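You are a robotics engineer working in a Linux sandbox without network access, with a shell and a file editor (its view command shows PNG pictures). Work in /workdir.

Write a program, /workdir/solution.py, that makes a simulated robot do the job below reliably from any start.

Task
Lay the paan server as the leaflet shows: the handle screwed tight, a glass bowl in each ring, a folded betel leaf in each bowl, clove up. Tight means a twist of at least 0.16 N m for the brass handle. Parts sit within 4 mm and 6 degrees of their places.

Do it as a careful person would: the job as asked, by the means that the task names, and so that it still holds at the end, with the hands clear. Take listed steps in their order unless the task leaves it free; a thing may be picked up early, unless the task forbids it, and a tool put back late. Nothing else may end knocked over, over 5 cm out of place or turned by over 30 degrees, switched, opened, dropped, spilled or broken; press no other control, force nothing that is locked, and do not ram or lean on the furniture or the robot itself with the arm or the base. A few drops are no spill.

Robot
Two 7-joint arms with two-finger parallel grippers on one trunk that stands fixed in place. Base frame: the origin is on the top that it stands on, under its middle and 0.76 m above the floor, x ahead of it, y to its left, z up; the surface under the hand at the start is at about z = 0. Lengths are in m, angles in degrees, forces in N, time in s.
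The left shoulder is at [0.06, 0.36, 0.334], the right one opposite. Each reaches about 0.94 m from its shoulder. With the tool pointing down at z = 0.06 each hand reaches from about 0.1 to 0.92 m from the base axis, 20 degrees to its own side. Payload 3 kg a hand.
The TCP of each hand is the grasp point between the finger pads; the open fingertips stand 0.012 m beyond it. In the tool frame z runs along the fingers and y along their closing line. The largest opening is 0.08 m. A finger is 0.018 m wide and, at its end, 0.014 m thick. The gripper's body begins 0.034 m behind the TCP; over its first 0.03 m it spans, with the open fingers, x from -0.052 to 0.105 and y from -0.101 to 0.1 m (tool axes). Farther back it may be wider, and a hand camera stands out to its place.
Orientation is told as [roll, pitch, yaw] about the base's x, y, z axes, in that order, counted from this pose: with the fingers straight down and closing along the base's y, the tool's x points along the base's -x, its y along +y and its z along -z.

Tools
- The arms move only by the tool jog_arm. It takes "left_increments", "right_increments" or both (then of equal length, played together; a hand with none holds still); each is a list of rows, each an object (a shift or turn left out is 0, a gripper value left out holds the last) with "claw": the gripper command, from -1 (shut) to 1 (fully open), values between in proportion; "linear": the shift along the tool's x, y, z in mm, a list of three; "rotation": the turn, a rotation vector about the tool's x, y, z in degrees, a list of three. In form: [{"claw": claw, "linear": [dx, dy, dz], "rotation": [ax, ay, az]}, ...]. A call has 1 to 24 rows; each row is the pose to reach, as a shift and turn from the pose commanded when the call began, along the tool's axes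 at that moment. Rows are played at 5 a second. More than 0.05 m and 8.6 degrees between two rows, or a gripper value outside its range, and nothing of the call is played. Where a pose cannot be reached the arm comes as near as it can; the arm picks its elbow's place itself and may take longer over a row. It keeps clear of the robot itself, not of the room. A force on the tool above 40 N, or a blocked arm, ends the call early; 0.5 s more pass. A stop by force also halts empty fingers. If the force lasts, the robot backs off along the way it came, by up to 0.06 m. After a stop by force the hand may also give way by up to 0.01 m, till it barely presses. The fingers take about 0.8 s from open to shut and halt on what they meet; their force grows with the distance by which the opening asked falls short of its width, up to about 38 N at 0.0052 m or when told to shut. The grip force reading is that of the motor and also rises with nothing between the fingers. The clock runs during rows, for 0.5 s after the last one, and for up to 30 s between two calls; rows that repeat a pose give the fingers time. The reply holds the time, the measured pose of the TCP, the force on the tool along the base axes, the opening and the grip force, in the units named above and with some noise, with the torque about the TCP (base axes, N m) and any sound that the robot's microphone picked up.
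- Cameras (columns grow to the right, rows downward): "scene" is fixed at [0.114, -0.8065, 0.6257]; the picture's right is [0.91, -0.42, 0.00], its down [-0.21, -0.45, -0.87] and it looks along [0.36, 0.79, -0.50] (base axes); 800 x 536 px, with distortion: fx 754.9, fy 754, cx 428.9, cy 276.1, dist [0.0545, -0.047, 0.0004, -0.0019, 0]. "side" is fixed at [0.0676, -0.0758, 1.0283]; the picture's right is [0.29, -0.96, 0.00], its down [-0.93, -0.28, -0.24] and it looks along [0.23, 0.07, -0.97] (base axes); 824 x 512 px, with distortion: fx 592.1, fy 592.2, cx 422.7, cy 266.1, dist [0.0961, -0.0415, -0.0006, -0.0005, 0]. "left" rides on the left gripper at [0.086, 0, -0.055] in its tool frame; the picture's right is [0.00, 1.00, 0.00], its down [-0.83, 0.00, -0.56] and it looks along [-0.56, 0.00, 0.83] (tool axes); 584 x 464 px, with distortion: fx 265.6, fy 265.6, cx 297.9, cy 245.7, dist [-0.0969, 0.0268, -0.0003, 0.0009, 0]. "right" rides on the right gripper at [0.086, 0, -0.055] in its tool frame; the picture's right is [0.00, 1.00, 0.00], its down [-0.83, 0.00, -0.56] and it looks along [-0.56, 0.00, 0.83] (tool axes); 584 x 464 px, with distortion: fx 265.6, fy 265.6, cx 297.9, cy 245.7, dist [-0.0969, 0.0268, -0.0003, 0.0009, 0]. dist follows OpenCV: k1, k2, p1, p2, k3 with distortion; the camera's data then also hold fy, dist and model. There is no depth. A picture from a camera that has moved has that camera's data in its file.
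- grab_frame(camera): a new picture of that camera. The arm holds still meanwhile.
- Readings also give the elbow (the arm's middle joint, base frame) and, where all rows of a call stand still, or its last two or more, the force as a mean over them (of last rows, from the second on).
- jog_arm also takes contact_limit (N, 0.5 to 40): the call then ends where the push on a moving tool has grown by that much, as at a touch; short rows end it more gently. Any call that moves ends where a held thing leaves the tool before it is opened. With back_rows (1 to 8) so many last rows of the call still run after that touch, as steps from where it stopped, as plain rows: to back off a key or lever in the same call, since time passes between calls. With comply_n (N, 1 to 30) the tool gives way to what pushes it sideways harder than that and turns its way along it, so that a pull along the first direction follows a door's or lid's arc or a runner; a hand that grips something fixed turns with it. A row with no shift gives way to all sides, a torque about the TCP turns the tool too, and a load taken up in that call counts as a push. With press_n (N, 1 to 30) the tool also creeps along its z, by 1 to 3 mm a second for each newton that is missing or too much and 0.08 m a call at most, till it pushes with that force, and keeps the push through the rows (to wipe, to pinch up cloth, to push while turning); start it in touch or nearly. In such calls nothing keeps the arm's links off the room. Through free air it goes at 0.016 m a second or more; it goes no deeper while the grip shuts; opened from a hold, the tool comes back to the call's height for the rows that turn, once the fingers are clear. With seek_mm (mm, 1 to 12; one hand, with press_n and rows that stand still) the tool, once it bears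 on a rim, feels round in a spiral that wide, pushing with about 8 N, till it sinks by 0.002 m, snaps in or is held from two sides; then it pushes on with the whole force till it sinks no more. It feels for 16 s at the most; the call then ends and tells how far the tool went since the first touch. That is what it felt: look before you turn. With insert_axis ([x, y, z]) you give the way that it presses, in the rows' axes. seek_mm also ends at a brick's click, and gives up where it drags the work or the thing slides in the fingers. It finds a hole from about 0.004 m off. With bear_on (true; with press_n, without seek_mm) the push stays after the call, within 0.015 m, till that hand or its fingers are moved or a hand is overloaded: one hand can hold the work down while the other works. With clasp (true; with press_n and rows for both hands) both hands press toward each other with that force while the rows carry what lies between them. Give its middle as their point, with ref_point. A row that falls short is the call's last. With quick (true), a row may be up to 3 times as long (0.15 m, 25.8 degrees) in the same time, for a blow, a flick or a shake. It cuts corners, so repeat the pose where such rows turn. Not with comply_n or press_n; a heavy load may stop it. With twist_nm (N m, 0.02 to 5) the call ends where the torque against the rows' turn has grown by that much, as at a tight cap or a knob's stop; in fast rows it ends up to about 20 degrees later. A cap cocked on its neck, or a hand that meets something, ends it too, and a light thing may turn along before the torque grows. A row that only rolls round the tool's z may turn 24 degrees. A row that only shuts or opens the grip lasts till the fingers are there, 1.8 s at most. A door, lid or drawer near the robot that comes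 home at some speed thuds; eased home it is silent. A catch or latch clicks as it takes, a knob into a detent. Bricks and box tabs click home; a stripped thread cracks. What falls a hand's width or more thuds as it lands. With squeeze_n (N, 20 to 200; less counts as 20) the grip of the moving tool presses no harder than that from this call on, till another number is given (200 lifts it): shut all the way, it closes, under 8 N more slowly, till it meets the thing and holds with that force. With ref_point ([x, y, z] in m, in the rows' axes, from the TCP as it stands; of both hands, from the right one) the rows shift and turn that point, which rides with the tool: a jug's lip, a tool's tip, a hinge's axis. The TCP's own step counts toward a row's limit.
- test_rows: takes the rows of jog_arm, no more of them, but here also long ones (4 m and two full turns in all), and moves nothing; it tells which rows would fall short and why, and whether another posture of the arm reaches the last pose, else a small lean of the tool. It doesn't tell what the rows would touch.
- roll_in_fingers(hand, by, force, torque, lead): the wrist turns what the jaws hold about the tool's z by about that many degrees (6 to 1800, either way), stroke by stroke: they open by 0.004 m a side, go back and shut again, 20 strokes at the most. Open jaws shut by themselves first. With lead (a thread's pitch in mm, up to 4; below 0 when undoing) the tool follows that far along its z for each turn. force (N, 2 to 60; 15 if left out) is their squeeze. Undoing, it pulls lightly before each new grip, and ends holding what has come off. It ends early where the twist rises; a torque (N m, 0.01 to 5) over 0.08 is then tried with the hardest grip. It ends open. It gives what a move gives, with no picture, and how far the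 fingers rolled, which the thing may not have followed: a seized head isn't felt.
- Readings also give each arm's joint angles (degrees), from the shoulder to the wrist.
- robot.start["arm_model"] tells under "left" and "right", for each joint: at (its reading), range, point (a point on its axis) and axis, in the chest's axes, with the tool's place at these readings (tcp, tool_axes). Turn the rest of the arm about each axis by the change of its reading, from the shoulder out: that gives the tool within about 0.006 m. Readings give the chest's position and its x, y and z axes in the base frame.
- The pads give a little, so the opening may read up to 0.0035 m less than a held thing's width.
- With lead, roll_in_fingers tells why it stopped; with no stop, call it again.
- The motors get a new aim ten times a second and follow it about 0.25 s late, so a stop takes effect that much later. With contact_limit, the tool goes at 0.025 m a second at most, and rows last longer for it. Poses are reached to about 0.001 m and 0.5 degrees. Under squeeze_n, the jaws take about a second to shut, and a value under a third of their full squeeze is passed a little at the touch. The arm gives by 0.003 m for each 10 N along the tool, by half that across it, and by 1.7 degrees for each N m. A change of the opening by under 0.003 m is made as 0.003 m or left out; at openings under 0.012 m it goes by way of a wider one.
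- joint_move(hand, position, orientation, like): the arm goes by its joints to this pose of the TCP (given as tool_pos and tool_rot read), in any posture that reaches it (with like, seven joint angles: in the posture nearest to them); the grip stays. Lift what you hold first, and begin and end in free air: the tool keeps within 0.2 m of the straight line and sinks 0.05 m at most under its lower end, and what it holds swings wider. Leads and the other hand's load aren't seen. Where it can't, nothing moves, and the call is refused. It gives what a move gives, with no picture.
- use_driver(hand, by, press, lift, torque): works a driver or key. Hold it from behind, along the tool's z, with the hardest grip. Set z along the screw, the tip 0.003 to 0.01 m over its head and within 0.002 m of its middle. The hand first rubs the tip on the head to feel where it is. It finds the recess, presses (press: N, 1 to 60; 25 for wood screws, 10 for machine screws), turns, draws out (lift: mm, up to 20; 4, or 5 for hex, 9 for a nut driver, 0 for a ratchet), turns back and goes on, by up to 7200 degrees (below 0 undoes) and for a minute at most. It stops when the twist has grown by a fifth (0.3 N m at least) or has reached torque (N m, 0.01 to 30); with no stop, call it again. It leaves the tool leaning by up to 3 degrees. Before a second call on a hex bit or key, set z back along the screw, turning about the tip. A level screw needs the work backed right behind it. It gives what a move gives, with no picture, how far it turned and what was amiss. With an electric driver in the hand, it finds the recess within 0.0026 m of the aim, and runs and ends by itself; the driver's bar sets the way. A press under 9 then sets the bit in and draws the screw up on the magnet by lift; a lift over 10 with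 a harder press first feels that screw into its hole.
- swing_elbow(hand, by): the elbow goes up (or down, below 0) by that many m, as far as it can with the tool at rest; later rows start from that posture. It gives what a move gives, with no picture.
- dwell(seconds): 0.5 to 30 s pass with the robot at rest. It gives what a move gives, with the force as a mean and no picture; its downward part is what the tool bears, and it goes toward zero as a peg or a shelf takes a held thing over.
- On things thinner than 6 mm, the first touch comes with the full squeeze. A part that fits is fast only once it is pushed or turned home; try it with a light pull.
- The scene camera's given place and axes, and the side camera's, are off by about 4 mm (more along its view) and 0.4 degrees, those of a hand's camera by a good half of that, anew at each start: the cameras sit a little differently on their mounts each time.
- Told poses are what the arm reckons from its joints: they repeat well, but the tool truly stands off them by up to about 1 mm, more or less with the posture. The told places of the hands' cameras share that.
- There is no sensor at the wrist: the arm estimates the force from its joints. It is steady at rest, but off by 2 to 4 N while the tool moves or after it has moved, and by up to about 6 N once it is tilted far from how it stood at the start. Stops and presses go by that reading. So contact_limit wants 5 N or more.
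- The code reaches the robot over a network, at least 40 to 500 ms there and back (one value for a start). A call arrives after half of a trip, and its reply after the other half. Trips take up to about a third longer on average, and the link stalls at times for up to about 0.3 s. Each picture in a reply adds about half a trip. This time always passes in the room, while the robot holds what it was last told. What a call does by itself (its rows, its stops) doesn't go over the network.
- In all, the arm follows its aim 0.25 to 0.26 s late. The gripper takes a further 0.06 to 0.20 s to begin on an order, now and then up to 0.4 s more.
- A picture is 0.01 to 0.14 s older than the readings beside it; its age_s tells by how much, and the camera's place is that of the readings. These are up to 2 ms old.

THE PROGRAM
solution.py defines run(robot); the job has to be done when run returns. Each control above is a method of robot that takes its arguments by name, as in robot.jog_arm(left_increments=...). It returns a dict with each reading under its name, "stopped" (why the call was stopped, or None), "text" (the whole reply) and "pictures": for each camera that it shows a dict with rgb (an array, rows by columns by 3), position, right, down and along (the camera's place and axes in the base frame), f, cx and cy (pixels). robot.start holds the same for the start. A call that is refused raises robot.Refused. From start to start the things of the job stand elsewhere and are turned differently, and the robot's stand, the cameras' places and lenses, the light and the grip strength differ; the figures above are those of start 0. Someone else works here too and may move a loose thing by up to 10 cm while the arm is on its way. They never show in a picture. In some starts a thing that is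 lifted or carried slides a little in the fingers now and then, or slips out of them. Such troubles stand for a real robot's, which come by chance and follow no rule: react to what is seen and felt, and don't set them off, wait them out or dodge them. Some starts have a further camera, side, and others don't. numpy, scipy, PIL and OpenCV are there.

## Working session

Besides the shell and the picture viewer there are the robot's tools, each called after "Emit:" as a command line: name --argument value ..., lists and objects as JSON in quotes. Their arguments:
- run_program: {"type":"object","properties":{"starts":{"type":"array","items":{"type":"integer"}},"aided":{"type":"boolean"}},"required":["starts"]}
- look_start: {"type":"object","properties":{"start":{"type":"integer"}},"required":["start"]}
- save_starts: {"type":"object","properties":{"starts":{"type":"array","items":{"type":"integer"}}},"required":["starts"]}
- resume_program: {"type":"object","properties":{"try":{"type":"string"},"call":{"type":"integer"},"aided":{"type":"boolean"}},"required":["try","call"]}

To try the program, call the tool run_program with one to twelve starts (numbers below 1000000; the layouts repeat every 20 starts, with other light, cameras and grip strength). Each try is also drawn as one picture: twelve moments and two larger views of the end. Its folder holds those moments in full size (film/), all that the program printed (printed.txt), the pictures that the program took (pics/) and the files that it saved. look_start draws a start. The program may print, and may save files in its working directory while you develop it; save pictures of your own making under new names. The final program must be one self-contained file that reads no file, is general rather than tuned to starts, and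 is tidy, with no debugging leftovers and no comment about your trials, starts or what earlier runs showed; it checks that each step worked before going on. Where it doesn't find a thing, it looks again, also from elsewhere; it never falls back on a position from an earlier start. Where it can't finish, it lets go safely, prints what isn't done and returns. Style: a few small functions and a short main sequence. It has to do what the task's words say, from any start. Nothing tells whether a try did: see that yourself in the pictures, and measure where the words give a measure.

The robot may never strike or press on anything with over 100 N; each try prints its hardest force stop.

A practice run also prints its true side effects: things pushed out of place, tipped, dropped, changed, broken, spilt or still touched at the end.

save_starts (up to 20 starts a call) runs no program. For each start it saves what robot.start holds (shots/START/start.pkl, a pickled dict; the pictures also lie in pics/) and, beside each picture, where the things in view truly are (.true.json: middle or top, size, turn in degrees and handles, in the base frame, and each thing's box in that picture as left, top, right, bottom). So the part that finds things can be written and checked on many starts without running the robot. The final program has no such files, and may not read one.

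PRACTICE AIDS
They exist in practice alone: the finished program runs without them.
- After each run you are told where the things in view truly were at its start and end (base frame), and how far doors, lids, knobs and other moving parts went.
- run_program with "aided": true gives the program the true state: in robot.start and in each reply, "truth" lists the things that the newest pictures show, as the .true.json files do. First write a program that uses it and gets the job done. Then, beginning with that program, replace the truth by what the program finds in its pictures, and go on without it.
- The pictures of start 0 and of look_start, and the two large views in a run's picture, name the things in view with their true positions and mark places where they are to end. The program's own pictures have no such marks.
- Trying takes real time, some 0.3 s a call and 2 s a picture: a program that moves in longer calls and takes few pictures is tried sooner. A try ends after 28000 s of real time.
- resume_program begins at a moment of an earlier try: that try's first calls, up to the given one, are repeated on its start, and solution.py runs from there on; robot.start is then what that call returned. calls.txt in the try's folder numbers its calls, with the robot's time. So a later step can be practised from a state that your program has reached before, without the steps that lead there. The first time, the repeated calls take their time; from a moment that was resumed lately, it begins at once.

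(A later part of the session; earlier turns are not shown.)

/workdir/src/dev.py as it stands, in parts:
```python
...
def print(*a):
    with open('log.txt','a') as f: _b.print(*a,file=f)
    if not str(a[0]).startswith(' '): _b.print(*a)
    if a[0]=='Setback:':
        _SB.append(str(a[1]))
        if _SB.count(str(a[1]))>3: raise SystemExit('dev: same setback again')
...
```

```bash
cd /workdir && cat src/b_view.py src/b_see.py; cat off.py; cat lg.sh; cat ed.py
```

```text
# ---------------------------------------------------------------- pictures

class View:
    """A picture from a hand's camera, with maps of its brass, its green and what the hand hides."""

    def __init__(self, picture, arm):
        self.arm, self.tool = arm, arm.pose
        axes = Rotation.from_matrix(np.c_[picture["right"], picture["down"], picture["along"]])
        self.told = frame(picture["position"], axes.as_matrix())
        self.focal = np.array([picture["f"], picture.get("fy", picture["f"])])
        self.middle = np.array([picture["cx"], picture["cy"]])
        self.distortion = np.array(picture.get("dist", np.zeros(5)), float)
        rgb = cv2.GaussianBlur(picture["rgb"].astype(np.float32), (0, 0), 0.6)
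        red, green, blue = cv2.split(rgb / self.cast(rgb))
        bright = np.maximum(red, green) + 12
        warm, yellow = (red - green) / bright, (green - blue) / bright
        hue, strength = np.degrees(np.arctan2(warm, yellow)), np.hypot(warm, yellow)
        self.shade = np.log(green + 20)
        self.green = np.clip((-warm - 0.25 * np.abs(yellow)) / 0.17, 0, 1)
        self.brass = np.clip((strength - 0.08) / 0.26, 0, 1) * np.exp(-((hue - 23) / 17) ** 4)
        self.free = np.ones(rgb.shape[:2], np.float32)
        for side in (-1, 1):
            for piece in finger(arm.opening):
                self.paint(self.free, carried(self.tool, piece * [1, side, 1]), 0)
        self.free[int(self.project(carried(self.tool, [0.02, 0, -0.034]))[1]):] = 0
        self.free = cv2.erode(self.free, np.ones((11, 11)), borderValue=0)

    @staticmethod
    def cast(rgb):
        """The tint that the picture gives to grey things."""
        colours = rgb[::4, ::4].reshape(-1, 3) + 1
        colours = colours / colours.mean(1, keepdims=True)
        tint = np.median(rgb[-12:].reshape(-1, 3) + 1, 0)
        tint /= tint.mean()
        for _ in range(4):
            weights = np.exp(-((colours - tint) ** 2).sum(1) / 0.005) + 1e-9
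            tint = np.average(colours, 0, weights)
        return tint.astype(np.float32)

    @property
    def pose(self):
        return self.told @ self.arm.mount

    def project(self, points):
        pose = self.pose
        local = (np.asarray(points) - pose[:3, 3]) @ pose[:3, :3]
        x, y = np.moveaxis(np.clip(local[..., :2] / np.maximum(local[..., 2:], 1e-3), -3, 3), -1, 0)
        k1, k2, p1, p2, k3 = self.distortion
        r = x * x + y * y
        gain = 1 + r * (k1 + r * (k2 + r * k3)) + 2 * (p1 * y + p2 * x)
        gain = np.where(r < 2.5, gain, 1)
        return np.stack([x * gain + p2 * r, y * gain + p1 * r], -1) * self.focal + self.middle

    def on_level(self, pixels, height):
        """Where the rays through these pixels meet a level."""
        plain = (np.reshape(pixels, (-1, 1, 2)) - self.middle) / self.focal
        plain = cv2.undistortPoints(plain, np.eye(3), self.distortion)[:, 0]
        pose = self.pose
        rays = np.c_[plain, np.ones(len(plain))] @ pose[:3, :3].T
        return pose[:3, 3] + rays * (height - pose[2, 3]) / np.minimum(rays[:, 2:], -1e-3)

    def sample(self, image, pixels):
        pixels = np.asarray(pixels, np.float32)
        rows = pixels.reshape(-1, pixels.shape[-2], 2)
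        return cv2.remap(image, rows, None, cv2.INTER_LINEAR).reshape(pixels.shape[:-1])

    def shows(self, points):
        return self.sample(self.free, self.project(points)) > 0.99

    def scale(self, point):
        """Pixels for each metre at that place."""
        return self.focal[0] / max((point - self.pose[:3, 3]) @ self.pose[:3, 2], 0.02)

    def paint(self, image, points, value):
        cv2.fillConvexPoly(image, cv2.convexHull(np.rint(self.project(points)).astype(np.int32)), value)

    def without(self, server):
        """The same view with the server's own brass left out, so that the handle stands clear of it."""
        other = copy.copy(self)
        other.free = self.free.copy()
        other.paint(other.free, carried(server, circle(0.016, RING_FOOT)), 0)
        for ring in SERVER.pieces:
            for foot, top in zip(*np.split(self.project(carried(server, ring)).astype(int), 2)):
                cv2.line(other.free, foot.tolist(), top.tolist(), 0, 10)
        return other


# ---------------------------------------------------------------- fitting shapes to pictures

UPRIGHT = (30, 30, 0, 0, 0, 30)  # how far a pose may be off: in mm along, in degrees about x, y, z
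LYING = (30, 30, 8, 15, 15, 40)
Fit = namedtuple("Fit", "pose match")


def square_to(loop):
    """Unit vectors across a closed line of pixels."""
    across = (np.roll(loop, -1, 0) - np.roll(loop, 1, 0))[:, ::-1] * [1, -1]
    return across / (np.linalg.norm(across, axis=1, keepdims=True) + 1e-9)


def outline(view, shape, pose, count=60):
    """The shape's points on its visible silhouette, their pixels and the ways out from there."""
    covered, parts = np.zeros_like(view.free), []
    for piece in shape.pieces:
        pixels = view.project(carried(pose, piece))
        order = cv2.convexHull(pixels.astype(np.float32), returnPoints=False)[:, 0]
        loop = np.c_[piece, pixels][np.r_[order, order[0]]]
        walked = np.r_[0, np.cumsum(np.linalg.norm(np.diff(loop[:, 3:], axis=0), axis=1))]
        stops = np.linspace(0, walked[-1], count, endpoint=False)
        even = np.array([np.interp(stops, walked, column) for column in loop.T]).T
        parts.append(np.c_[even, square_to(even[:, 3:])])
        view.paint(covered, carried(pose, piece), 1)
    points, pixels, out = np.split(np.vstack(parts), [3, 5], 1)
    keep = (view.sample(covered, pixels + 2.5 * out) < 0.5) & (view.sample(view.free, pixels) > 0.99)
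    return points[keep], pixels[keep], out[keep]


def edges(view, shape, pose, reach):
    """Pair the silhouette with the places near it where the shape's colour ends."""
    points, pixels, out = outline(view, shape, pose)
    if not len(points):
        return points, pixels, out, np.zeros(0, bool)
    span = 3 + reach * view.scale(carried(pose, points.mean(0)))
    steps = np.arange(-span - 2, span + 2, 0.5)
    lines = pixels[:, None] + steps[:, None] * out[:, None]
    colour, shade = view.sample(getattr(view, shape.colour), lines), view.sample(view.shade, lines)
    fall = np.maximum(colour[:, :-8] - colour[:, 8:], 0)
    sharp = np.abs(shade[:, 3:-5] - shade[:, 5:-3]) + np.maximum(colour[:, 3:-5] - colour[:, 5:-3], 0)
    steps = steps[4:-4]
    weights = (fall * sharp * np.exp(-0.5 * (steps / span) ** 2)) ** 2 + 1e-12
    weights *= np.abs(steps - steps[weights.argmax(1), None]) <= 1.5
    shift = weights @ steps / weights.sum(1)
    return points, pixels + shift[:, None] * out, out, (weights * fall).sum(1) > 0.25 * weights.sum(1)


def rim_edges(view, shape, pose, reach):
    """Pair a glass rim with the thin dark line near it."""
    points = shape.pieces[0]
    pixels = view.project(carried(pose, points))
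    out, scale = square_to(pixels), np.array([view.scale(point) for point in carried(pose, points)])
    steps = np.arange(-reach - 0.005, reach + 0.005, 0.0004)
    lines = pixels[:, None] + steps[:, None] * (scale[:, None] * out)[:, None]
    by_hand = carried(inverse(view.tool) @ pose, points)
    free = (view.sample(view.free, pixels) > 0.99) | np.all(np.abs(by_hand - [0.03, 0, 0]) < [0.018, 0.04, 0.03], 1)
    shade = view.sample(view.shade, lines)
    free &= view.sample(view.brass, lines).min(1) < 0.6
    dark = np.tanh(8 * (shade[:, :-12] - shade[:, 6:-6])) + np.tanh(8 * (shade[:, 12:] - shade[:, 6:-6]))
    dark = ndimage.gaussian_filter(dark * free[:, None], (2.5, 1), mode=("wrap", "nearest"))
    best = np.argmax(dark * np.exp(-0.3 * (steps[6:-6] / steps[-7]) ** 2), 1)
    rows = np.arange(len(points))
    return [column[free] for column in (points, lines[rows, best + 6], out, dark[rows, best] > 0.5)]


def fit(views, shape, guess, slack, reach=0.006, calibrate=False):
    """Move a shape till its silhouette suits the pictures; on request, also the camera's mount."""
    arm, pair = views[0].arm, rim_edges if shape.colour == BOWL.colour else edges
    slack = np.r_[slack, 0.5, np.array([2.5, 2.5, 3.5, 0.3, 0.3, 0.3]) * calibrate]
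    values, loose = np.zeros(13), slack > 0

    def misses(unknown):
        values[loose] = unknown
        if calibrate:
            arm.mount = nudge(values[7:])
        pose = guess @ nudge(values[:6])
        return np.concatenate([np.where(found, ((view.project(carried(pose, points)) - pixels) * out)
                                        .sum(1) - values[6], 9)
                               for view, (points, pixels, out, found) in zip(views, pairs)])

    def cost(unknown):
        miss = misses(unknown)
        return np.r_[miss / (1 + (miss / softness) ** 2) ** 0.35, 2 * unknown / slack[loose]]

    for part, softness in ((1, 6), (0.7, 3), (0.4, 1.5), (0.15, 1), (0.05, 0.7)):
        pairs = [pair(view, shape, guess @ nudge(values[:6]), reach * part) for view in views]
        left = misses(least_squares(cost, values[loose], max_nfev=8).x)
    return Fit(guess @ nudge(values[:6]), (np.abs(left) < 1.5).sum() / max(len(left), 20))


# ---------------------------------------------------------------- finding things

class Chart:
    """A level square of the table, onto which pictures are laid."""

    def __init__(self, middle, half, cell):
        steps = np.arange(-int(half / cell), int(half / cell) + 1) * cell
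        self.middle, self.cell = np.asarray(middle)[:2], cell
        self.places = np.dstack(np.meshgrid(steps, steps, indexing="ij")) + self.middle

    def of(self, view, image, height):
        points = np.dstack([self.places, np.full(self.places.shape[:2], height)])
        return view.sample(image, view.project(points))

    def blend(self, views, images, height):
        total = sum(self.of(view, image * view.free, height) for view, image in zip(views, images))
        return total / np.maximum(sum(self.of(view, view.free, height) for view in views), 1)

    def peaks(self, score, within, floor, spacing, most):
        """The best places and their scores, each well away from the others."""
        score, found = score * (np.linalg.norm(self.places - self.middle, axis=2) < within), []
        while len(found) < most and score.max() > floor:
            place = self.places[np.unravel_index(score.argmax(), score.shape)]
            found.append((place, score.max()))
            score[np.linalg.norm(self.places - place, axis=2) < spacing] = floor
        return found


def find_brass(views, shape, core, beside, stances, slack, near, within):
    """Fit a shape wherever its core points fall on brass and the points beside it do not."""
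    chart, layers, guesses = Chart(near, within + 0.11, 0.003), {}, []
    weights = np.r_[np.full(len(core), 1 / len(core)), np.full(len(beside), -1 / len(beside))]
    for stance in stances:
        probes, score = carried(stance, np.r_[core, beside]), 0
        for height in set(probes[:, 2].round(2)):
            if height not in layers:
                layers[height] = chart.blend(views, [view.brass for view in views], height)
            on_level = weights * (probes[:, 2].round(2) == height)
            stencil = np.histogram2d(*probes[:, :2].T, np.arange(-45.5, 46) * chart.cell, weights=on_level)[0]
            score = score + cv2.filter2D(layers[height], -1, stencil, borderType=cv2.BORDER_CONSTANT)
        guesses += [(value, frame([*place, 0]) @ stance)
                    for place, value in chart.peaks(score, within, 0.15, 0.03, 3)]
    guesses.sort(key=lambda guess: -guess[0])
    return best_of(fit(views, shape, guess, slack) for _, guess in guesses[:3])


def best_of(fits):
    return max(fits, key=lambda found: found.match, default=Fit(None, 0))


def find_server(views, near, within):
    """The server, known by its three brass rings."""
    core, inside, outside = (np.vstack([carried(seat, circle(radius, 0.012, 60))
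                                        for seat in ring_seats(np.eye(4))]) for radius in (0.041, 0.025, 0.055))
    stances = [frame(axes=turn(yaw)) for yaw in range(-60, 60, 5)]
    return find_brass(views, SERVER, core, np.r_[inside, outside], stances, UPRIGHT, near, within)


def find_handle(views, near, within):
    """The handle, standing or else lying."""
    core = np.outer([0.005, 0.012, 0.04, 0.06, 0.08, 0.104, 0.11, 0.118], [0, 0, 1])
    beside = np.r_[core + [0, 0.027, 0], core - [0, 0.027, 0]]
    standing = [frame([0, 0, BOARD_TOP]), frame([0, 0, HANDLE_SEAT])]
    found = find_brass(views, HANDLE, core, beside, standing, (30, 30, 4, 1, 1, 0), near, within)
    if found.match > 0.6:
        return found
    lying = [frame([0, 0, 0.02], turn(yaw, 90)) @ frame([0, 0, -0.06]) for yaw in range(0, 360, 8)]
    return best_of([found, find_brass(views, HANDLE, core, beside, lying, (10, 30, 30, 20, 10, 0), near, within)])


def grain(shade):
    """The way that edges and dark lines run at each cell, as a complex number of twice that angle."""
    smooth = cv2.GaussianBlur(shade, (0, 0), 0.8)
    down, across = np.gradient(smooth - cv2.GaussianBlur(shade, (0, 0), 3))
    xx, yy, xy = (cv2.Sobel(smooth, -1, *order) / 4 for order in ((0, 2), (2, 0), (1, 1)))
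    edge, line = (down + 1j * across) ** 2, xx - yy + 2j * xy
    dark = np.clip((xx + yy) / (np.abs(line) + 1e-6), 0, 1)
    return edge / (np.abs(edge) + 0.012 ** 2) + dark * line / (np.abs(line) + 0.015)


def find_rims(views, radius, foot, tall, near, least):
    """Upright vessels of that size on that level, known by a rim that shows all the way round."""
    chart, height = Chart(near, 0.5, 0.0012), foot + tall
    offsets = Chart((0, 0), radius + 0.003, chart.cell).places @ [1, 1j]
    band = np.clip(2 - np.abs(np.abs(offsets) - radius) / 0.001, 0, 1)
    band = band / band.sum() * np.exp(-2j * np.angle(offsets))
    seen = [chart.of(view, view.free, height) for view in views]
    ways = sum(free * grain(chart.of(view, view.shade, height)) for view, free in zip(views, seen))
    ways /= np.maximum(sum(seen), len(views) ** 0.5)
    sectors = [signal.fftconvolve(ways, 4 * band * np.maximum(np.cos(np.angle(offsets) - way), 0) ** 2, "same")
               for way in np.arange(8) * np.pi / 4]
    peaks = chart.peaks(np.sort(np.real(sectors), 0)[:5].mean(0), 0.44, least, 1.8 * radius, 7)
    return [Fit(frame([*place, foot]), score) for place, score in peaks]


def flat_leaf(pose):
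    """The pose of a leaf that has settled from this one onto the nearest surface."""
    x, y, z = carried(pose, [0, 0, 0.012]) - [0, 0, 0.013]
    return frame([x, y, min(LEVELS, key=lambda height: abs(height - z))], turn(bearing(pose[:, 0])))


def fit_leaf(views, middle):
    """A leaf about that point, tilted or on its edge if it doesn't lie flat. Which face has the clove is left open."""
    def near(middle, axes):
        return fit(views, LEAF, frame(middle, axes) @ frame([0, 0, -LEAF_WAIST]), LYING, 0.01)

    found = best_of(near(middle, turn(yaw)) for yaw in (0, 40, -40))
    for lean, way in itertools.product((45, 90), range(0, 360, 45)):
        if found.match < 0.85:
            found = best_of([found, near([*carried(found.pose, [0, 0, LEAF_WAIST])[:2], middle[2]], turn(way, -lean))])
    pose = found.pose @ OVERTURNED if tilt(found.pose) > 90 else found.pose
    flat = fit(views, LEAF, flat_leaf(pose), UPRIGHT)
    return flat if tilt(pose) < 12 or flat.match > found.match - 0.05 else fit(views, LEAF, pose, LYING)


def find_leaves(views, near, within):
    """Fit a folded leaf to each green patch of about its size, the likeliest first."""
    chart = Chart(near, within + 0.04, 0.002)
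    radii = np.linalg.norm(Chart((0, 0), 0.04, chart.cell).places, axis=2)
    core, beside = radii < 0.015, (radii > 0.03) & (radii < 0.04)
    green = chart.blend(views, [view.green for view in views], 0.025)
    score = cv2.filter2D(green, -1, core / core.sum() - beside / beside.sum())
    return (fit_leaf(views, [*place, 0.023]) for place, _ in chart.peaks(score, within, 0.4, 0.03, 7))


def shows_leaf(view, leaf, before):
    """Whether the picture is green where a leaf at that pose shows, and one at the pose before it doesn't."""
    patch = np.zeros_like(view.free)
    view.paint(patch, carried(leaf, LEAF.pieces[0]), 1)
    view.paint(patch, carried(before, LEAF.pieces[0]), 0)
    green = view.green[patch * view.free > 0] > 0.3
    return green.sum() >= 0.3 * len(green) - 15


def facing(view, leaf):
    """How squarely a leaf turns its top (1) or its underside (-1) to the camera."""
    toward = view.pose[:3, 3] - leaf[:3, 3]
    return leaf[:3, 2] @ toward / np.linalg.norm(toward)


def shows_clove(view, leaf):
    """Whether a dull spot stands out of the green where a leaf at that pose has its clove."""
    spots = view.project(carried(leaf, lathe((0.001, CLOVE_HEAD), (0.0025, CLOVE_HEAD), count=12)))
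    around = view.project(carried(leaf, circle(0.008, LEAF_TOP)))
    dull = view.sample(view.shade, spots) < np.median(view.sample(view.shade, around)) + 0.25
    return np.mean(dull & (view.sample(view.green, spots) < 0.4)) > 0.15


def with_clove(views, leaf):
    """That pose or the overturned one, whichever puts the clove where the pictures have it."""
    view = max(views, key=lambda one: abs(facing(one, leaf)))
    front = leaf if facing(view, leaf) > 0 else leaf @ OVERTURNED
    return front if shows_clove(view, front) else front @ OVERTURNED


def find_stand(views, server):
    """How far ahead the leaflet's stand begins: its plain lower margin ends the cloth's pattern."""
    chart = Chart(server[:2, 3] + [0.26, -0.06], 0.13, 0.002)
    busy = [np.abs(np.gradient(chart.of(view, view.shade, 0.005), axis=1)) for view in views]
    seen = [chart.of(view, view.free, 0.005) for view in views]
    busy = np.sum(np.minimum(busy, 0.06) * seen, (0, 2)) / (np.sum(seen, (0, 2)) + 1)
    drop = [busy[row - 10:row].mean() / (busy[row:row + 6].mean() + 0.005) for row in range(10, len(busy) - 25)]
    return chart.places[10 + np.argmax(drop), 0, 0]


def find_held(view, shape, grip, slack):
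    """A part between the fingers, where it may have slid or swung since the tool had that pose on it."""
    held = shape._replace(pieces=[carried(inverse(grip), piece) for piece in shape.pieces])
    found = fit([view], held, view.tool, slack, 0.004)
    for slide, swing in [(0.8, 0), (1.7, 0), (0.3, 2), (0.3, -2), (1, 4.5), (1, -4.5)]:
        if found.match < 0.8:
            guess = view.tool @ nudge(np.multiply([0, 0, slide, 0, swing, 0], slack))
            slipped = fit([view], held, guess, slack, 0.004)
            found = slipped if slipped.match > found.match + 0.08 else found
    return found._replace(pose=found.pose @ inverse(grip))
# offline harness
import sys,types,os
from data import *
from mont import mont
for _f in ('a_geo','a_shape','b_view','b_see'):
    if os.path.exists(f'src/{_f}.py'): exec(compile(open(f'src/{_f}.py').read(),f'src/{_f}.py','exec'),globals())
_arms={}
class FakeArm:
    def __init__(s,hand): s.mount=np.eye(4); s.hand=hand
def mk(v):
    a=_arms.setdefault((v['run'],v['hand']),FakeArm(v['hand']))
    r,p,y=v['rot']; a.pose=tool(v['pos'],y,p,r); a.opening=v['opening']
    P=pic(v); w=View(P,a); w.v=v; w.bgr=P['rgb'][:,:,::-1].copy(); return w
def tr(v,name): return [t for t in v['truth'] if t['name']==name]
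SERV,BOWLN,LEAFN,HANDN='paan server','glass serving bowl','folded betel leaf','brass handle'
def draw(w,shape,pose,im=None,col=(255,0,255),z=1):
    im=cv2.resize(w.bgr,None,fx=z,fy=z,interpolation=cv2.INTER_CUBIC) if im is None else im
    for p in outline(w,shape,pose)[1]: cv2.circle(im,tuple(np.rint((p+.5)*z-.5).astype(int)),1 if z>2 else 0,col,-1)
    return im
def crop(w,im,P,half,z=1,size=320):
    c=(w.project(P)+.5)*z-.5;h=half*w.scale(np.asarray(P))*z
    M=np.array([[2*h/size,0,c[0]-h],[0,2*h/size,c[1]-h]])
    return cv2.warpAffine(im,M,(size,size),flags=cv2.INTER_LINEAR|cv2.WARP_INVERSE_MAP)
def loadcal():
    if os.path.exists('cal.pkl'):
        for k,m in pickle.load(open('cal.pkl','rb')).items(): _arms.setdefault(k,FakeArm(k[1])).mount=m
np.set_printoptions(precision=2,suppress=True,linewidth=200)
SH=None
def fits(run): return pickle.load(open(run+'/fits.pkl','rb'))
def at(run,n):
    v=[v for v in views(run) if v['call']<=n][-1]; w=mk(v)
    m=[f['mount'] for f in fits(run) if f['hand']==v['hand']]
    if m: w.arm.mount=m[-1]
    return w
SHAPES=(SERVER,HANDLE,BOWL,LEAF)
def showfit(run,n,z=1):
    w=at(run,n);f=max([f for f in fits(run) if f['n']==n],key=lambda f:f['match']);sh=SHAPES[f['shape']]
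    im=cv2.resize(w.bgr,None,fx=z,fy=z,interpolation=cv2.INTER_CUBIC)
    pts,px,out,ok=(rim_edges if sh is BOWL else edges)(w,sh,f['pose'],0.0003)
    for p,o in zip(w.project(carried(f['pose'],pts)),ok): cv2.circle(im,tuple(np.rint((p+.5)*z-.5).astype(int)),1,(255,255,0) if o else (255,0,255),-1)
    cv2.putText(im,'%s %d m%.2f'%(run[5:],n,f['match']),(3,14),0,0.5,(0,255,255));return im
for _f in ('c_arm','d_plan'): exec(compile(open(f'src/{_f}.py').read(),f'src/{_f}.py','exec'),globals())
class _R:
    start=pickle.load(open('shots/0/start.pkl','rb')); Refused=Exception
ARMS=[Arm(_R,'left'),Arm(_R,'right')]
def table(run,n):
    vs=[v for v in views(run) if v['call']<=n and v['stack'][-2]=='survey'][-4:]
    T=Table(ARMS); W=[at(run,v['call']) for v in vs]; T.read(W); T.W=W; return T
# compact log: lg.sh run [maxlines]
grep -v "seat_bowls\|check_server\|pick_up\|grasp . 1\|fingers rolled\|stops so far" runs/$1/log.txt | sed 's/stopped in row/row/; s/ hand would fall short//; s/; \(another\|no clear\) posture.*//' | cut -c1-${3:-170} | head -${2:-70}
def sub(p,*pairs):
    p='/workdir/src/'+p; s=open(p).read()
    for a,b in zip(pairs[::2],pairs[1::2]):
        assert s.count(a)==1,(p,s.count(a),a); s=s.replace(a,b)
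    open(p,'w').write(s)
def between(p,a,b,new):
    p='/workdir/src/'+p; s=open(p).read(); i=s.index(a); j=s.index(b,i+1) if b else len(s)
    open(p,'w').write(s[:i]+new+s[j:])
```

```bash
cd /workdir && sh lg.sh 030_start84 200 220
```

```text
 fit 18 calibrate l 5 m0.90 server [255  54   0] t0.1 err [-0.3 -0.6 -0. ] T0
 fit 37 calibrate r 5 m0.91 server [254  56  -1] t0.1 err [-1.5  0.6 -0.7] T0
 survey 37 7.7s stand 0.504 cups 3 [('h', 416, -132, 10, 0), ('l', 163, -118, 8, 0), ('l', 258, -106, 8, 0), ('l', 360, -150, 8, 0), ('b', 423, 250, 8, 0), ('b', 187, 250, 8, 0), ('b', 305, 250, 8, 0)]
 fit 42 grasp r 5 m0.97 handle [ 416 -132    9] t0.1 err [-1.3  0.3  0.5] T0
 grip 45 r 0.0 -> 0.0272 22.9 [ 0.4158 -0.1317  0.1215] [0.2, -0.1, 80.0] [-1.7, -0.6, -0.2]
 fit 48 held r 1 m0.95 handle [ 416 -132   34] t0.1 err [-1.4  0.4  1.3] T0
 fit 52 held r 1 m0.93 handle [256  55  50] t0.3 err [-0.4 -0.   0.7] T1
   stop 55 row 8 (right hand): the force on the to rows 8 from [0.2544, 0.0547, 0.1609] [-1.1, -0.1, -0.7] to [0.2544, 0.0548, 0.1377] [-0.7, 0.4, -3.1] 0.0272 23.1
 grip 56 r 0.045 -> 0.0451 0.1 [0.2544 0.0548 0.1377] [0.0, -0.3, 109.8] [-1.0, -0.4, 0.4]
 fit 59 screw_on_handle r 1 m1.00 handle [254  55  24] t0.1 err [-0.9  0.4 -0.4] T0
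 fit 65 screw_on_handle r 1 m1.00 handle [254  55  20] t0.0 err [-0.9 -0.2  0.5] T0
   test: right: row 4, 5, 6, 7, 8 (row 4: the arm would meet the other arm; short by 0.077 m and 0.0 degrees
   test: right: row 4, 5, 6, 7, 8 (row 4: the arm would meet the other arm; short by 0.092 m and 0.0 degrees
   test: right: row 4, 5, 6, 7, 8 (row 4: the arm would meet the other arm; short by 0.085 m and 0.0 degrees
   test: right: row 4, 5, 6, 7, 8 (row 4: the arm would meet the other arm; short by 0.077 m and 0.0 degrees
   test: right: row 4, 5, 6, 7, 8 (row 4: the arm would meet the other arm; short by 0.092 m and 0.0 degrees
   test: right: row 4, 5, 6, 7, 8 (row 4: the arm would meet the other arm; short by 0.085 m and 0.0 degrees
   test: right: row 2 (row 2: the arm would meet the other arm; short by 0.02 m and 2.0 degrees
   test: right: row 3 (row 3: the arm would meet the other arm; short by 0.021 m and 2.0 degrees
   test: right: row 4 (row 4: the arm would meet the other arm; short by 0.104 m and 0.0 degrees
 fit 80 grasp r 5 m0.81 bowl [186 250   8] t0.5 err [-1.   0.3 -0.2] T0
 grip 83 r 0.0 -> 0.0042 23.7 [0.2163 0.22   0.0519] [12.6, 0.4, 45.3] [-1.7, 1.6, 1.0]
 fit 86 held r 1 m0.33 bowl [184 252  23] t1.0 err [-1.1  2.4 -8.2] T2
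 fit 91 held r 1 m0.89 bowl [223   1  46] t1.0 err [-0.6 -0.   2.1] T2
 fit 94 held r 1 m0.68 bowl [223   1  51] t0.7 err [-1.2  0.6  1.9] T1
Setback: the server has moved
 fit 98 held r 1 m0.78 bowl [223   0  66] t0.6 err [-0.2  0.4  2. ] T1
 fit 103 held r 1 m0.87 bowl [185 250  41] t1.2 err [-0.9  0.5  1.3] T2
 grip 107 r 0.024 -> 0.0243 0.1 [0.2176 0.2182 0.0569] [12.5, 1.6, 45.2] [-1.3, 0.1, -0.9]
   test: right: row 2, 3 (row 2: the arm would meet the other arm; short by 0.038 m and 0.0 degrees
 survey 126 7.2s stand 0.504 cups 3 [('h', 255, 54, 19, 0), ('l', 163, -117, 8, 0), ('l', 258, -106, 8, 0), ('l', 361, -150, 8, 0), ('b', 187, 250, 8, 0), ('b', 423, 250, 8, 0), ('b', 305, 251, 8, 0)]
   test: right: row 9 (row 9: the arm would meet the other arm; short by 0.007 m and 1.0 degrees
   test: right: row 9, 10 (row 9: the arm would meet the other arm; short by 0.011 m and 2.0 degrees
   test: right: row 9, 10, 11, 12 (row 9: the arm would meet the other arm; short by 0.011 m and 2.0 degrees
   test: right: row 9 (row 9: the arm would meet the other arm; short by 0.007 m and 1.0 degrees
   test: right: row 9, 10 (row 9: the arm would meet the other arm; short by 0.011 m and 2.0 degrees
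   test: right: row 9, 10, 11, 12 (row 9: the arm would meet the other arm; short by 0.011 m and 2.0 degrees
 fit 142 grasp r 5 m0.85 bowl [185 250   8] t0.4 err [-1.4  0.8  0. ] T0
 grip 145 r 0.0 -> 0.0037 23.3 [0.217  0.218  0.0512] [13.0, 0.5, 45.3] [-3.0, 0.2, 2.2]
 fit 148 held r 1 m0.77 bowl [186 249  38] t0.4 err [-1.2  0.7  1.1] T1
 fit 153 held r 1 m0.80 bowl [224   1  50] t1.9 err [-1.   0.7  3.1] T1
Setback: the server has moved
 fit 158 held r 1 m0.80 bowl [220  -1  63] t3.2 err [-2.   0.2 -0.3] T2
 fit 163 held r 1 m0.79 bowl [186 253  35] t1.7 err [-0.7  0.9  1. ] T1
 fit 166 held r 1 m0.78 bowl [186 249  44] t0.4 err [-0.4 -0.   1.6] T1
   stop 169 row 9 (right hand): the force on the to rows 9 from [0.2183, 0.2179, 0.0975] [-3.0, 1.4, -2.7] to [0.2182, 0.2182, 0.0636] [-0.9, 0.0, 0.7] 0.003 22.9
 grip 170 r 0.024 -> 0.0242 0.1 [0.2182 0.2182 0.0636] [13.4, 1.2, 45.2] [-1.0, 0.0, 0.4]
   test: right: row 2, 3 (row 2: the arm would meet the other arm; short by 0.038 m and 0.0 degrees
 survey 187 8.1s stand 0.504 cups 4 [('h', 255, 54, 19, 0), ('l', 163, -117, 8, 0), ('l', 258, -106, 8, 0), ('l', 361, -150, 8, 0), ('b', 186, 251, 8, 0), ('b', 422, 251, 8, 0), ('b', 305, 251, 8, 0)]
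 fit 193 grasp l 5 m0.88 bowl [304 250   9] t0.7 err [-0.4 -0.1  1.1] T0
 grip 196 l 0.0 -> 0.0042 23.4 [0.3362 0.2198 0.053 ] [-12.7, -1.1, -134.9] [-0.1, -0.4, -0.3]
 fit 199 held l 1 m0.74 bowl [305 250  40] t1.5 err [ 1.  -0.5  1.7] T1
 fit 204 held l 1 m0.73 bowl [222  -1  52] t0.9 err [ 0.4 -1.   3.3] T1
   stop 207 row 10 (left hand): the force on the to rows 11 from [0.2443, -0.0369, 0.092] [-0.9, -0.7, -0.1] to [0.2442, -0.0367, 0.0607] [0.9, -0.6, 0.2] 0.0042 22.7
 grip 208 l 0.024 -> 0.0242 0.1 [ 0.2441 -0.0367  0.0604] [-14.3, -0.3, -150.4] [0.9, -0.7, 1.3]
 fit 210 seat_bowl l 1 m0.64 bowl [222   2  16] t0.0 err [-0.2  0.   0.1] T0
 fit 215 grasp l 5 m0.88 bowl [423 250   9] t0.1 err [0.3 0.  0.8] T0
 grip 218 l 0.0 -> 0.0042 23.1 [0.4352 0.2922 0.0528] [-12.9, 0.1, -14.9] [1.0, -0.4, 2.1]
 fit 221 held l 1 m0.56 bowl [425 251  40] t0.9 err [1.2 0.9 2.7] T1
 fit 225 held l 1 m0.70 bowl [317  56  50] t2.0 err [-0.3  0.5  0.7] T1
   stop 228 row 11 (left hand): the force on the to rows 11 from [0.3395, 0.0928, 0.0947] [0.3, -0.2, -0.8] to [0.3388, 0.0923, 0.0601] [0.7, -0.8, -1.8] 0.0042 23.5
 grip 229 l 0.024 -> 0.0242 0.1 [0.339  0.0923 0.0604] [-14.4, -1.2, -29.8] [0.7, -0.8, -0.1]
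 fit 231 seat_bowl l 1 m0.84 bowl [317  54  17] t0.0 err [ 1.  -0.4  0.6] T0
   test: right: row 11, 12, 13, 14 (row 11: the arm would meet the other arm; short by 0.086 m and 0.0 degrees
   test: right: row 11, 12, 13, 14 (row 11: the arm would meet the other arm; short by 0.077 m and 0.0 degrees
   test: right: row 11, 12, 13, 14 (row 11: the arm would meet the other arm; short by 0.067 m and 0.0 degrees
   test: right: row 11, 12, 13, 14 (row 11: the arm would meet the other arm; short by 0.086 m and 0.0 degrees
   test: right: row 11, 12, 13, 14 (row 11: the arm would meet the other arm; short by 0.077 m and 0.0 degrees
   test: right: row 11, 12, 13, 14 (row 11: the arm would meet the other arm; short by 0.067 m and 0.0 degrees
   test: right: row 11, 12, 13, 14 (row 11: the arm would meet the other arm; short by 0.086 m and 0.0 degrees
   test: right: row 11, 12, 13, 14 (row 11: the arm would meet the other arm; short by 0.077 m and 0.0 degrees
   test: right: row 11, 12, 13, 14 (row 11: the arm would meet the other arm; short by 0.067 m and 0.0 degrees
   test: right: row 9, 10, 11, 12, 13 (row 9: the arm would meet the other arm; short by 0.092 m and 0.0 degrees
   test: right: row 9, 10, 11, 12, 13 (row 9: the arm would meet the other arm; short by 0.099 m and 0.0 degrees
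   test: right: row 9, 10, 11, 12, 13 (row 9: the arm would meet the other arm; short by 0.089 m and 0.0 degrees
   test: right: row 11, 12, 13, 14, 15 (row 11: the arm would meet the other arm; short by 0.086 m and 0.0 degrees
   test: right: row 11, 12, 13, 14, 15 (row 11: the arm would meet the other arm; short by 0.077 m and 0.0 degrees
   test: right: row 11, 12, 13, 14, 15 (row 11: the arm would meet the other arm; short by 0.067 m and 0.0 degrees
   test: right: row 9, 10, 11, 12, 13 (row 9: the arm would meet the other arm; short by 0.092 m and 0.0 degrees
   test: right: row 9, 10, 11, 12, 13 (row 9: the arm would meet the other arm; short by 0.099 m and 0.0 degrees
   test: right: row 9, 10, 11, 12, 13 (row 9: the arm would meet the other arm; short by 0.089 m and 0.0 degrees
   test: right: row 11, 12, 13, 14 (row 11: the arm would meet the other arm; short by 0.086 m and 0.0 degrees
   test: right: row 11, 12, 13, 14 (row 11: the arm would meet the other arm; short by 0.077 m and 0.0 degrees
   test: right: row 11, 12, 13, 14 (row 11: the arm would meet the other arm; short by 0.067 m and 0.0 degrees
   test: right: row 11, 12, 13, 14, 15 (row 11: the arm would meet the other arm; short by 0.086 m and 0.0 degrees
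   test: right: row 11, 12, 13, 14, 15 (row 11: the arm would meet the other arm; short by 0.077 m and 0.0 degrees
   test: right: row 11, 12, 13, 14, 15 (row 11: the arm would meet the other arm; short by 0.067 m and 0.0 degrees
   test: right: row 11, 12, 13, 14, 15 (row 11: the arm would meet the other arm; short by 0.086 m and 0.0 degrees
   test: right: row 11, 12, 13, 14, 15 (row 11: the arm would meet the other arm; short by 0.077 m and 0.0 degrees
   test: right: row 11, 12, 13, 14, 15 (row 11: the arm would meet the other arm; short by 0.067 m and 0.0 degrees
   test: right: row 9, 10, 11, 12, 13 (row 9: the arm would meet the other arm; short by 0.092 m and 0.0 degrees
   test: right: row 9, 10, 11, 12, 13 (row 9: the arm would meet the other arm; short by 0.099 m and 0.0 degrees
   test: right: row 9, 10, 11, 12, 13 (row 9: the arm would meet the other arm; short by 0.089 m and 0.0 degrees
   test: right: row 11, 12, 13, 14, 15 (row 11: the arm would meet the other arm; short by 0.086 m and 0.0 degrees
   test: right: row 11, 12, 13, 14, 15 (row 11: the arm would meet the other arm; short by 0.077 m and 0.0 degrees
   test: right: row 11, 12, 13, 14, 15 (row 11: the arm would meet the other arm; short by 0.067 m and 0.0 degrees
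   test: right: row 9, 10, 11, 12, 13 (row 9: the arm would meet the other arm; short by 0.092 m and 0.0 degrees
   test: right: row 9, 10, 11, 12, 13 (row 9: the arm would meet the other arm; short by 0.099 m and 0.0 degrees
   test: right: row 9, 10, 11, 12, 13 (row 9: the arm would meet the other arm; short by 0.089 m and 0.0 degrees
   test: right: row 9, 10, 11, 12, 13 (row 9: the arm would meet the other arm; short by 0.092 m and 0.0 degrees
   test: right: row 9, 10, 11, 12, 13 (row 9: the arm would meet the other arm; short by 0.099 m and 0.0 degrees
   test: right: row 9, 10, 11, 12, 13 (row 9: the arm would meet the other arm; short by 0.089 m and 0.0 degrees
   test: right: row 9, 10, 11, 12, 13 (row 9: the arm would meet the other arm; short by 0.092 m and 0.0 degrees
   test: right: row 9, 10, 11, 12, 13 (row 9: the arm would meet the other arm; short by 0.099 m and 0.0 degrees
   test: right: row 9, 10, 11, 12, 13 (row 9: the arm would meet the other arm; short by 0.089 m and 0.0 degrees
   test: right: row 11, 12, 13, 14, 15 (row 11: the arm would meet the other arm; short by 0.086 m and 0.0 degrees
   test: right: row 11, 12, 13, 14, 15 (row 11: the arm would meet the other arm; short by 0.077 m and 0.0 degrees
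   test: right: row 11, 12, 13, 14, 15 (row 11: the arm would meet the other arm; short by 0.067 m and 0.0 degrees
   test: right: row 9, 10, 11, 12, 13 (row 9: the arm would meet the other arm; short by 0.092 m and 0.0 degrees
   test: right: row 9, 10, 11, 12, 13 (row 9: the arm would meet the other arm; short by 0.099 m and 0.0 degrees
   test: right: row 9, 10, 11, 12, 13 (row 9: the arm would meet the other arm; short by 0.089 m and 0.0 degrees
   test: right: row 11, 12, 13, 14, 15 (row 11: the arm would meet the other arm; short by 0.086 m and 0.0 degrees
   test: right: row 11, 12, 13, 14, 15 (row 11: the arm would meet the other arm; short by 0.077 m and 0.0 degrees
   test: right: row 11, 12, 13, 14, 15 (row 11: the arm would meet the other arm; short by 0.067 m and 0.0 degrees
   test: right: row 9, 10, 11, 12, 13 (row 9: the arm would meet the other arm; short by 0.092 m and 0.0 degrees
   test: right: row 9, 10, 11, 12, 13 (row 9: the arm would meet the other arm; short by 0.099 m and 0.0 degrees
   test: right: row 9, 10, 11, 12, 13 (row 9: the arm would meet the other arm; short by 0.089 m and 0.0 degrees
   test: right: row 9, 10, 11, 12 (row 9: the arm would meet the other arm; short by 0.092 m and 0.0 degrees
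   test: right: row 9, 10, 11, 12, 13 (row 9: the arm would meet the other arm; short by 0.099 m and 0.0 degrees
   test: right: row 9, 10, 11, 12, 13 (row 9: the arm would meet the other arm; short by 0.089 m and 0.0 degrees
Setback: neither hand can get the bowl to its place
 survey 306 7.6s stand 0.504 cups 4 [('h', 255, 55, 20, 0), ('l', 163, -117, 8, 0), ('l', 258, -106, 8, 0), ('l', 361, -150, 8, 0), ('b', 186, 251, 8, 0), ('b', 316, 54, 16, 0), ('b', 222, 3, 16, 0)]
   test: right: row 11, 12, 13, 14 (row 11: the arm would meet the other arm; short by 0.095 m and 0.0 degrees
   test: right: row 11, 12, 13, 14 (row 11: the arm would meet the other arm; short by 0.084 m and 0.0 degrees
   test: right: row 11, 12, 13, 14, 15 (row 11: the arm would meet the other arm; short by 0.075 m and 0.0 degrees
   test: right: row 11, 12, 13, 14 (row 11: the arm would meet the other arm; short by 0.095 m and 0.0 degrees
   test: right: row 11, 12, 13, 14 (row 11: the arm would meet the other arm; short by 0.084 m and 0.0 degrees
   test: right: row 11, 12, 13, 14 (row 11: the arm would meet the other arm; short by 0.075 m and 0.0 degrees
   test: right: row 11, 12, 13, 14 (row 11: the arm would meet the other arm; short by 0.095 m and 0.0 degrees
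   test: right: row 11, 12, 13, 14 (row 11: the arm would meet the other arm; short by 0.084 m and 0.0 degrees
   test: right: row 11, 12, 13, 14 (row 11: the arm would meet the other arm; short by 0.075 m and 0.0 degrees
   test: right: row 8, 9, 10, 11, 12, 13 (row 8: the arm would meet the other arm; short by 0.004 m and 1.0 degrees
   test: right: row 9, 10, 11, 12, 13 (row 9: the arm would meet the other arm; short by 0.102 m and 0.0 degrees
   test: right: row 9, 10, 11, 12, 13 (row 9: the arm would meet the other arm; short by 0.091 m and 0.0 degrees
   test: right: row 11, 12, 13, 14, 15 (row 11: the arm would meet the other arm; short by 0.095 m and 0.0 degrees
   test: right: row 11, 12, 13, 14, 15 (row 11: the arm would meet the other arm; short by 0.084 m and 0.0 degrees
   test: right: row 11, 12, 13, 14, 15 (row 11: the arm would meet the other arm; short by 0.075 m and 0.0 degrees
   test: right: row 8, 9, 10, 11, 12, 13 (row 8: the arm would meet the other arm; short by 0.004 m and 1.0 degrees
   test: right: row 9, 10, 11, 12, 13 (row 9: the arm would meet the other arm; short by 0.102 m and 0.0 degrees
   test: right: row 9, 10, 11, 12, 13 (row 9: the arm would meet the other arm; short by 0.091 m and 0.0 degrees
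   test: right: row 11, 12, 13, 14, 15 (row 11: the arm would meet the other arm; short by 0.095 m and 0.0 degrees
   test: right: row 11, 12, 13, 14, 15 (row 11: the arm would meet the other arm; short by 0.084 m and 0.0 degrees
   test: right: row 11, 12, 13, 14, 15 (row 11: the arm would meet the other arm; short by 0.075 m and 0.0 degrees
   test: right: row 11, 12, 13, 14, 15 (row 11: the arm would meet the other arm; short by 0.095 m and 0.0 degrees
   test: right: row 11, 12, 13, 14, 15 (row 11: the arm would meet the other arm; short by 0.084 m and 0.0 degrees
   test: right: row 11, 12, 13, 14, 15 (row 11: the arm would meet the other arm; short by 0.075 m and 0.0 degrees
   test: right: row 11, 12, 13, 14, 15 (row 11: the arm would meet the other arm; short by 0.095 m and 0.0 degrees
   test: right: row 11, 12, 13, 14, 15 (row 11: the arm would meet the other arm; short by 0.084 m and 0.0 degrees
   test: right: row 11, 12, 13, 14, 15 (row 11: the arm would meet the other arm; short by 0.075 m and 0.0 degrees
   test: right: row 8, 9, 10, 11, 12, 13 (row 8: the arm would meet the other arm; short by 0.004 m and 1.0 degrees
   test: right: row 9, 10, 11, 12, 13 (row 9: the arm would meet the other arm; short by 0.102 m and 0.0 degrees
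   test: right: row 9, 10, 11, 12, 13 (row 9: the arm would meet the other arm; short by 0.091 m and 0.0 degrees
   test: right: row 8, 9, 10, 11, 12, 13 (row 8: the arm would meet the other arm; short by 0.004 m and 1.0 degrees
   test: right: row 9, 10, 11, 12, 13 (row 9: the arm would meet the other arm; short by 0.102 m and 0.0 degrees
   test: right: row 9, 10, 11, 12, 13 (row 9: the arm would meet the other arm; short by 0.091 m and 0.0 degrees
   test: right: row 8, 9, 10, 11, 12, 13 (row 8: the arm would meet the other arm; short by 0.004 m and 1.0 degrees
   test: right: row 9, 10, 11, 12, 13 (row 9: the arm would meet the other arm; short by 0.102 m and 0.0 degrees
   test: right: row 9, 10, 11, 12, 13 (row 9: the arm would meet the other arm; short by 0.091 m and 0.0 degrees
   test: right: row 8, 9, 10, 11, 12, 13 (row 8: the arm would meet the other arm; short by 0.004 m and 1.0 degrees
   test: right: row 9, 10, 11, 12, 13 (row 9: the arm would meet the other arm; short by 0.102 m and 0.0 degrees
   test: right: row 9, 10, 11, 12, 13 (row 9: the arm would meet the other arm; short by 0.091 m and 0.0 degrees
   test: right: row 8, 9, 10, 11, 12 (row 8: the arm would meet the other arm; short by 0.004 m and 1.0 degrees
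   test: right: row 9, 10, 11, 12, 13 (row 9: the arm would meet the other arm; short by 0.102 m and 0.0 degrees
   test: right: row 9, 10, 11, 12, 13 (row 9: the arm would meet the other arm; short by 0.091 m and 0.0 degrees
   test: right: row 8, 9, 10, 11, 12 (row 8: the arm would meet the other arm; short by 0.004 m and 1.0 degrees
   test: right: row 9, 10, 11, 12, 13 (row 9: the arm would meet the other arm; short by 0.102 m and 0.0 degrees
   test: right: row 9, 10, 11, 12, 13 (row 9: the arm would meet the other arm; short by 0.091 m and 0.0 degrees
   test: right: row 11, 12, 13, 14, 15 (row 11: the arm would meet the other arm; short by 0.095 m and 0.0 degrees
   test: right: row 11, 12, 13, 14, 15 (row 11: the arm would meet the other arm; short by 0.084 m and 0.0 degrees
   test: right: row 11, 12, 13, 14, 15 (row 11: the arm would meet the other arm; short by 0.075 m and 0.0 degrees
Setback: neither hand can get the bowl to its place
 survey 373 8.1s stand 0.504 cups 3 [('h', 255, 55, 20, 0), ('l', 163, -117, 8, 0), ('l', 258, -106, 8, 0), ('l', 361, -150, 8, 0), ('b', 186, 251, 8, 0), ('b', 316, 54, 16, 0), ('b', 222, 2, 16, 0)]
   test: right: row 11, 12, 13, 14, 15 (row 11: the arm would meet the other arm; short by 0.099 m and 0.0 degrees
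   test: right: row 11, 12, 13, 14, 15 (row 11: the arm would meet the other arm; short by 0.099 m and 0.0 degrees
   test: right: row 11, 12, 13, 14, 15 (row 11: the arm would meet the other arm; short by 0.089 m and 0.0 degrees
   test: right: row 11, 12, 13, 14 (row 11: the arm would meet the other arm; short by 0.099 m and 0.0 degrees
   test: right: row 11, 12, 13, 14, 15 (row 11: the arm would meet the other arm; short by 0.099 m and 0.0 degrees
   test: right: row 11, 12, 13, 14, 15 (row 11: the arm would meet the other arm; short by 0.089 m and 0.0 degrees
   test: right: row 11, 12, 13, 14 (row 11: the arm would meet the other arm; short by 0.099 m and 0.0 degrees
   test: right: row 11, 12, 13, 14, 15 (row 11: the arm would meet the other arm; short by 0.099 m and 0.0 degrees
   test: right: row 11, 12, 13, 14, 15 (row 11: the arm would meet the other arm; short by 0.089 m and 0.0 degrees
   test: right: row 8, 9, 10, 11, 12 (row 8: the arm would meet the other arm; short by 0.006 m and 1.0 degrees
   test: right: row 9, 10, 11, 12, 13 (row 9: the arm would meet the other arm; short by 0.102 m and 0.0 degrees
   test: right: row 9, 10, 11, 12, 13 (row 9: the arm would meet the other arm; short by 0.098 m and 0.0 degrees
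   test: right: row 11, 12, 13, 14, 15 (row 11: the arm would meet the other arm; short by 0.099 m and 0.0 degrees
   test: right: row 11, 12, 13, 14, 15 (row 11: the arm would meet the other arm; short by 0.099 m and 0.0 degrees
   test: right: row 11, 12, 13, 14, 15 (row 11: the arm would meet the other arm; short by 0.089 m and 0.0 degrees
   test: right: row 8, 9, 10, 11, 12 (row 8: the arm would meet the other arm; short by 0.006 m and 1.0 degrees
   test: right: row 9, 10, 11, 12, 13 (row 9: the arm would meet the other arm; short by 0.102 m and 0.0 degrees
   test: right: row 9, 10, 11, 12, 13 (row 9: the arm would meet the other arm; short by 0.098 m and 0.0 degrees
   test: right: row 11, 12, 13, 14, 15 (row 11: the arm would meet the other arm; short by 0.099 m and 0.0 degrees
   test: right: row 11, 12, 13, 14, 15 (row 11: the arm would meet the other arm; short by 0.099 m and 0.0 degrees
   test: right: row 11, 12, 13, 14, 15 (row 11: the arm would meet the other arm; short by 0.089 m and 0.0 degrees
   test: right: row 11, 12, 13, 14, 15 (row 11: the arm would meet the other arm; short by 0.099 m and 0.0 degrees
   test: right: row 11, 12, 13, 14, 15 (row 11: the arm would meet the other arm; short by 0.099 m and 0.0 degrees
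   test: right: row 11, 12, 13, 14, 15 (row 11: the arm would meet the other arm; short by 0.089 m and 0.0 degrees
   test: right: row 11, 12, 13, 14, 15 (row 11: the arm would meet the other arm; short by 0.099 m and 0.0 degrees
   test: right: row 11, 12, 13, 14, 15 (row 11: the arm would meet the other arm; short by 0.099 m and 0.0 degrees
   test: right: row 11, 12, 13, 14, 15 (row 11: the arm would meet the other arm; short by 0.089 m and 0.0 degrees
   test: right: row 8, 9, 10, 11, 12 (row 8: the arm would meet the other arm; short by 0.006 m and 1.0 degrees
```

```bash
cd /workdir && grep "check_server" runs/030_start84/log.txt | head; echo; for r in runs/023_* runs/025_* runs/030_*; do grep -h "check_server . 1" $r/log.txt | awk -v r=$r '{print r, $0}'; done > /tmp/cs.txt; wc -l /tmp/cs.txt; python3 - <<'E'
import re
rows=[]
for l in open('/tmp/cs.txt'):
    m=re.search(r'(\S+)\s+fit (\d+) check_server (.) 1 m([\d.]+).*err \[(.*?)\]',l)
    if m:
        e=[float(x) for x in m.group(5).split()]
        rows.append((m.group(1),int(m.group(2)),float(m.group(4)),(e[0]**2+e[1]**2)**.5))
for r in sorted(rows,key=lambda r:r[2])[:14]: print(r)
print()
for r in sorted(rows,key=lambda r:-r[3])[:14]: print(r)
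E
```

```text
 fit 54 check_server r 1 m0.83 server [254  56   0] t0.0 err [-1.5  0.6  0. ] T0
 fit 65 check_server r 1 m0.81 server [253  55   0] t0.0 err [-1.6  0.4  0. ] T0
 fit 95 check_server r 1 m0.50 server [257  53   0] t0.0 err [ 2.3 -1.9  0. ] T0
 fit 155 check_server r 1 m0.48 server [258  53   0] t0.0 err [ 2.6 -1.8  0. ] T0
 fit 206 check_server l 1 m0.64 server [255  55   0] t0.0 err [-0.3 -0.2  0. ] T0
 fit 227 check_server l 1 m0.48 server [255  54   0] t0.0 err [ 0.5 -0.7  0. ] T0

223 /tmp/cs.txt
('runs/025_start77', 105, 0.29, 0.7071067811865475)
('runs/023_start45', 84, 0.31, 0.9219544457292888)
('runs/025_start71', 83, 0.32, 0.7280109889280517)
('runs/030_start93', 104, 0.32, 0.4123105625617661)
('runs/025_start69', 91, 0.33, 0.4123105625617661)
('runs/023_start30', 85, 0.34, 1.788854381999832)
('runs/025_start76', 85, 0.34, 1.3152946437965907)
('runs/023_start47', 87, 0.35, 1.4560219778561034)
('runs/025_start64', 239, 0.35, 2.118962010041709)
('runs/025_start74', 102, 0.35, 0.8602325267042626)
('runs/030_start82', 159, 0.35, 1.2041594578792296)
('runs/030_start96', 81, 0.35, 1.2041594578792296)
('runs/030_start99', 88, 0.35, 1.414213562373095)
('runs/025_start64', 347, 0.36, 2.6476404589747453)

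('runs/025_start64', 98, 0.38, 4.32781700167648)
('runs/023_start46', 128, 0.53, 3.313608305156178)
('runs/030_start84', 155, 0.48, 3.1622776601683795)
('runs/030_start84', 95, 0.5, 2.9832867780352594)
('runs/025_start64', 347, 0.36, 2.6476404589747453)
('runs/023_start41', 122, 0.5, 2.5179356624028344)
('runs/023_start46', 57, 0.84, 2.360084744241189)
('runs/025_start64', 196, 0.41, 2.2561028345356955)
('runs/023_start41', 81, 0.52, 2.209072203437452)
('runs/025_start75', 124, 0.47, 2.1633307652783933)
('runs/025_start64', 239, 0.35, 2.118962010041709)
('runs/023_start45', 131, 0.47, 2.0591260281974)
('runs/023_start41', 52, 0.86, 2.0)
('runs/023_start30', 274, 0.46, 1.9235384061671343)
```

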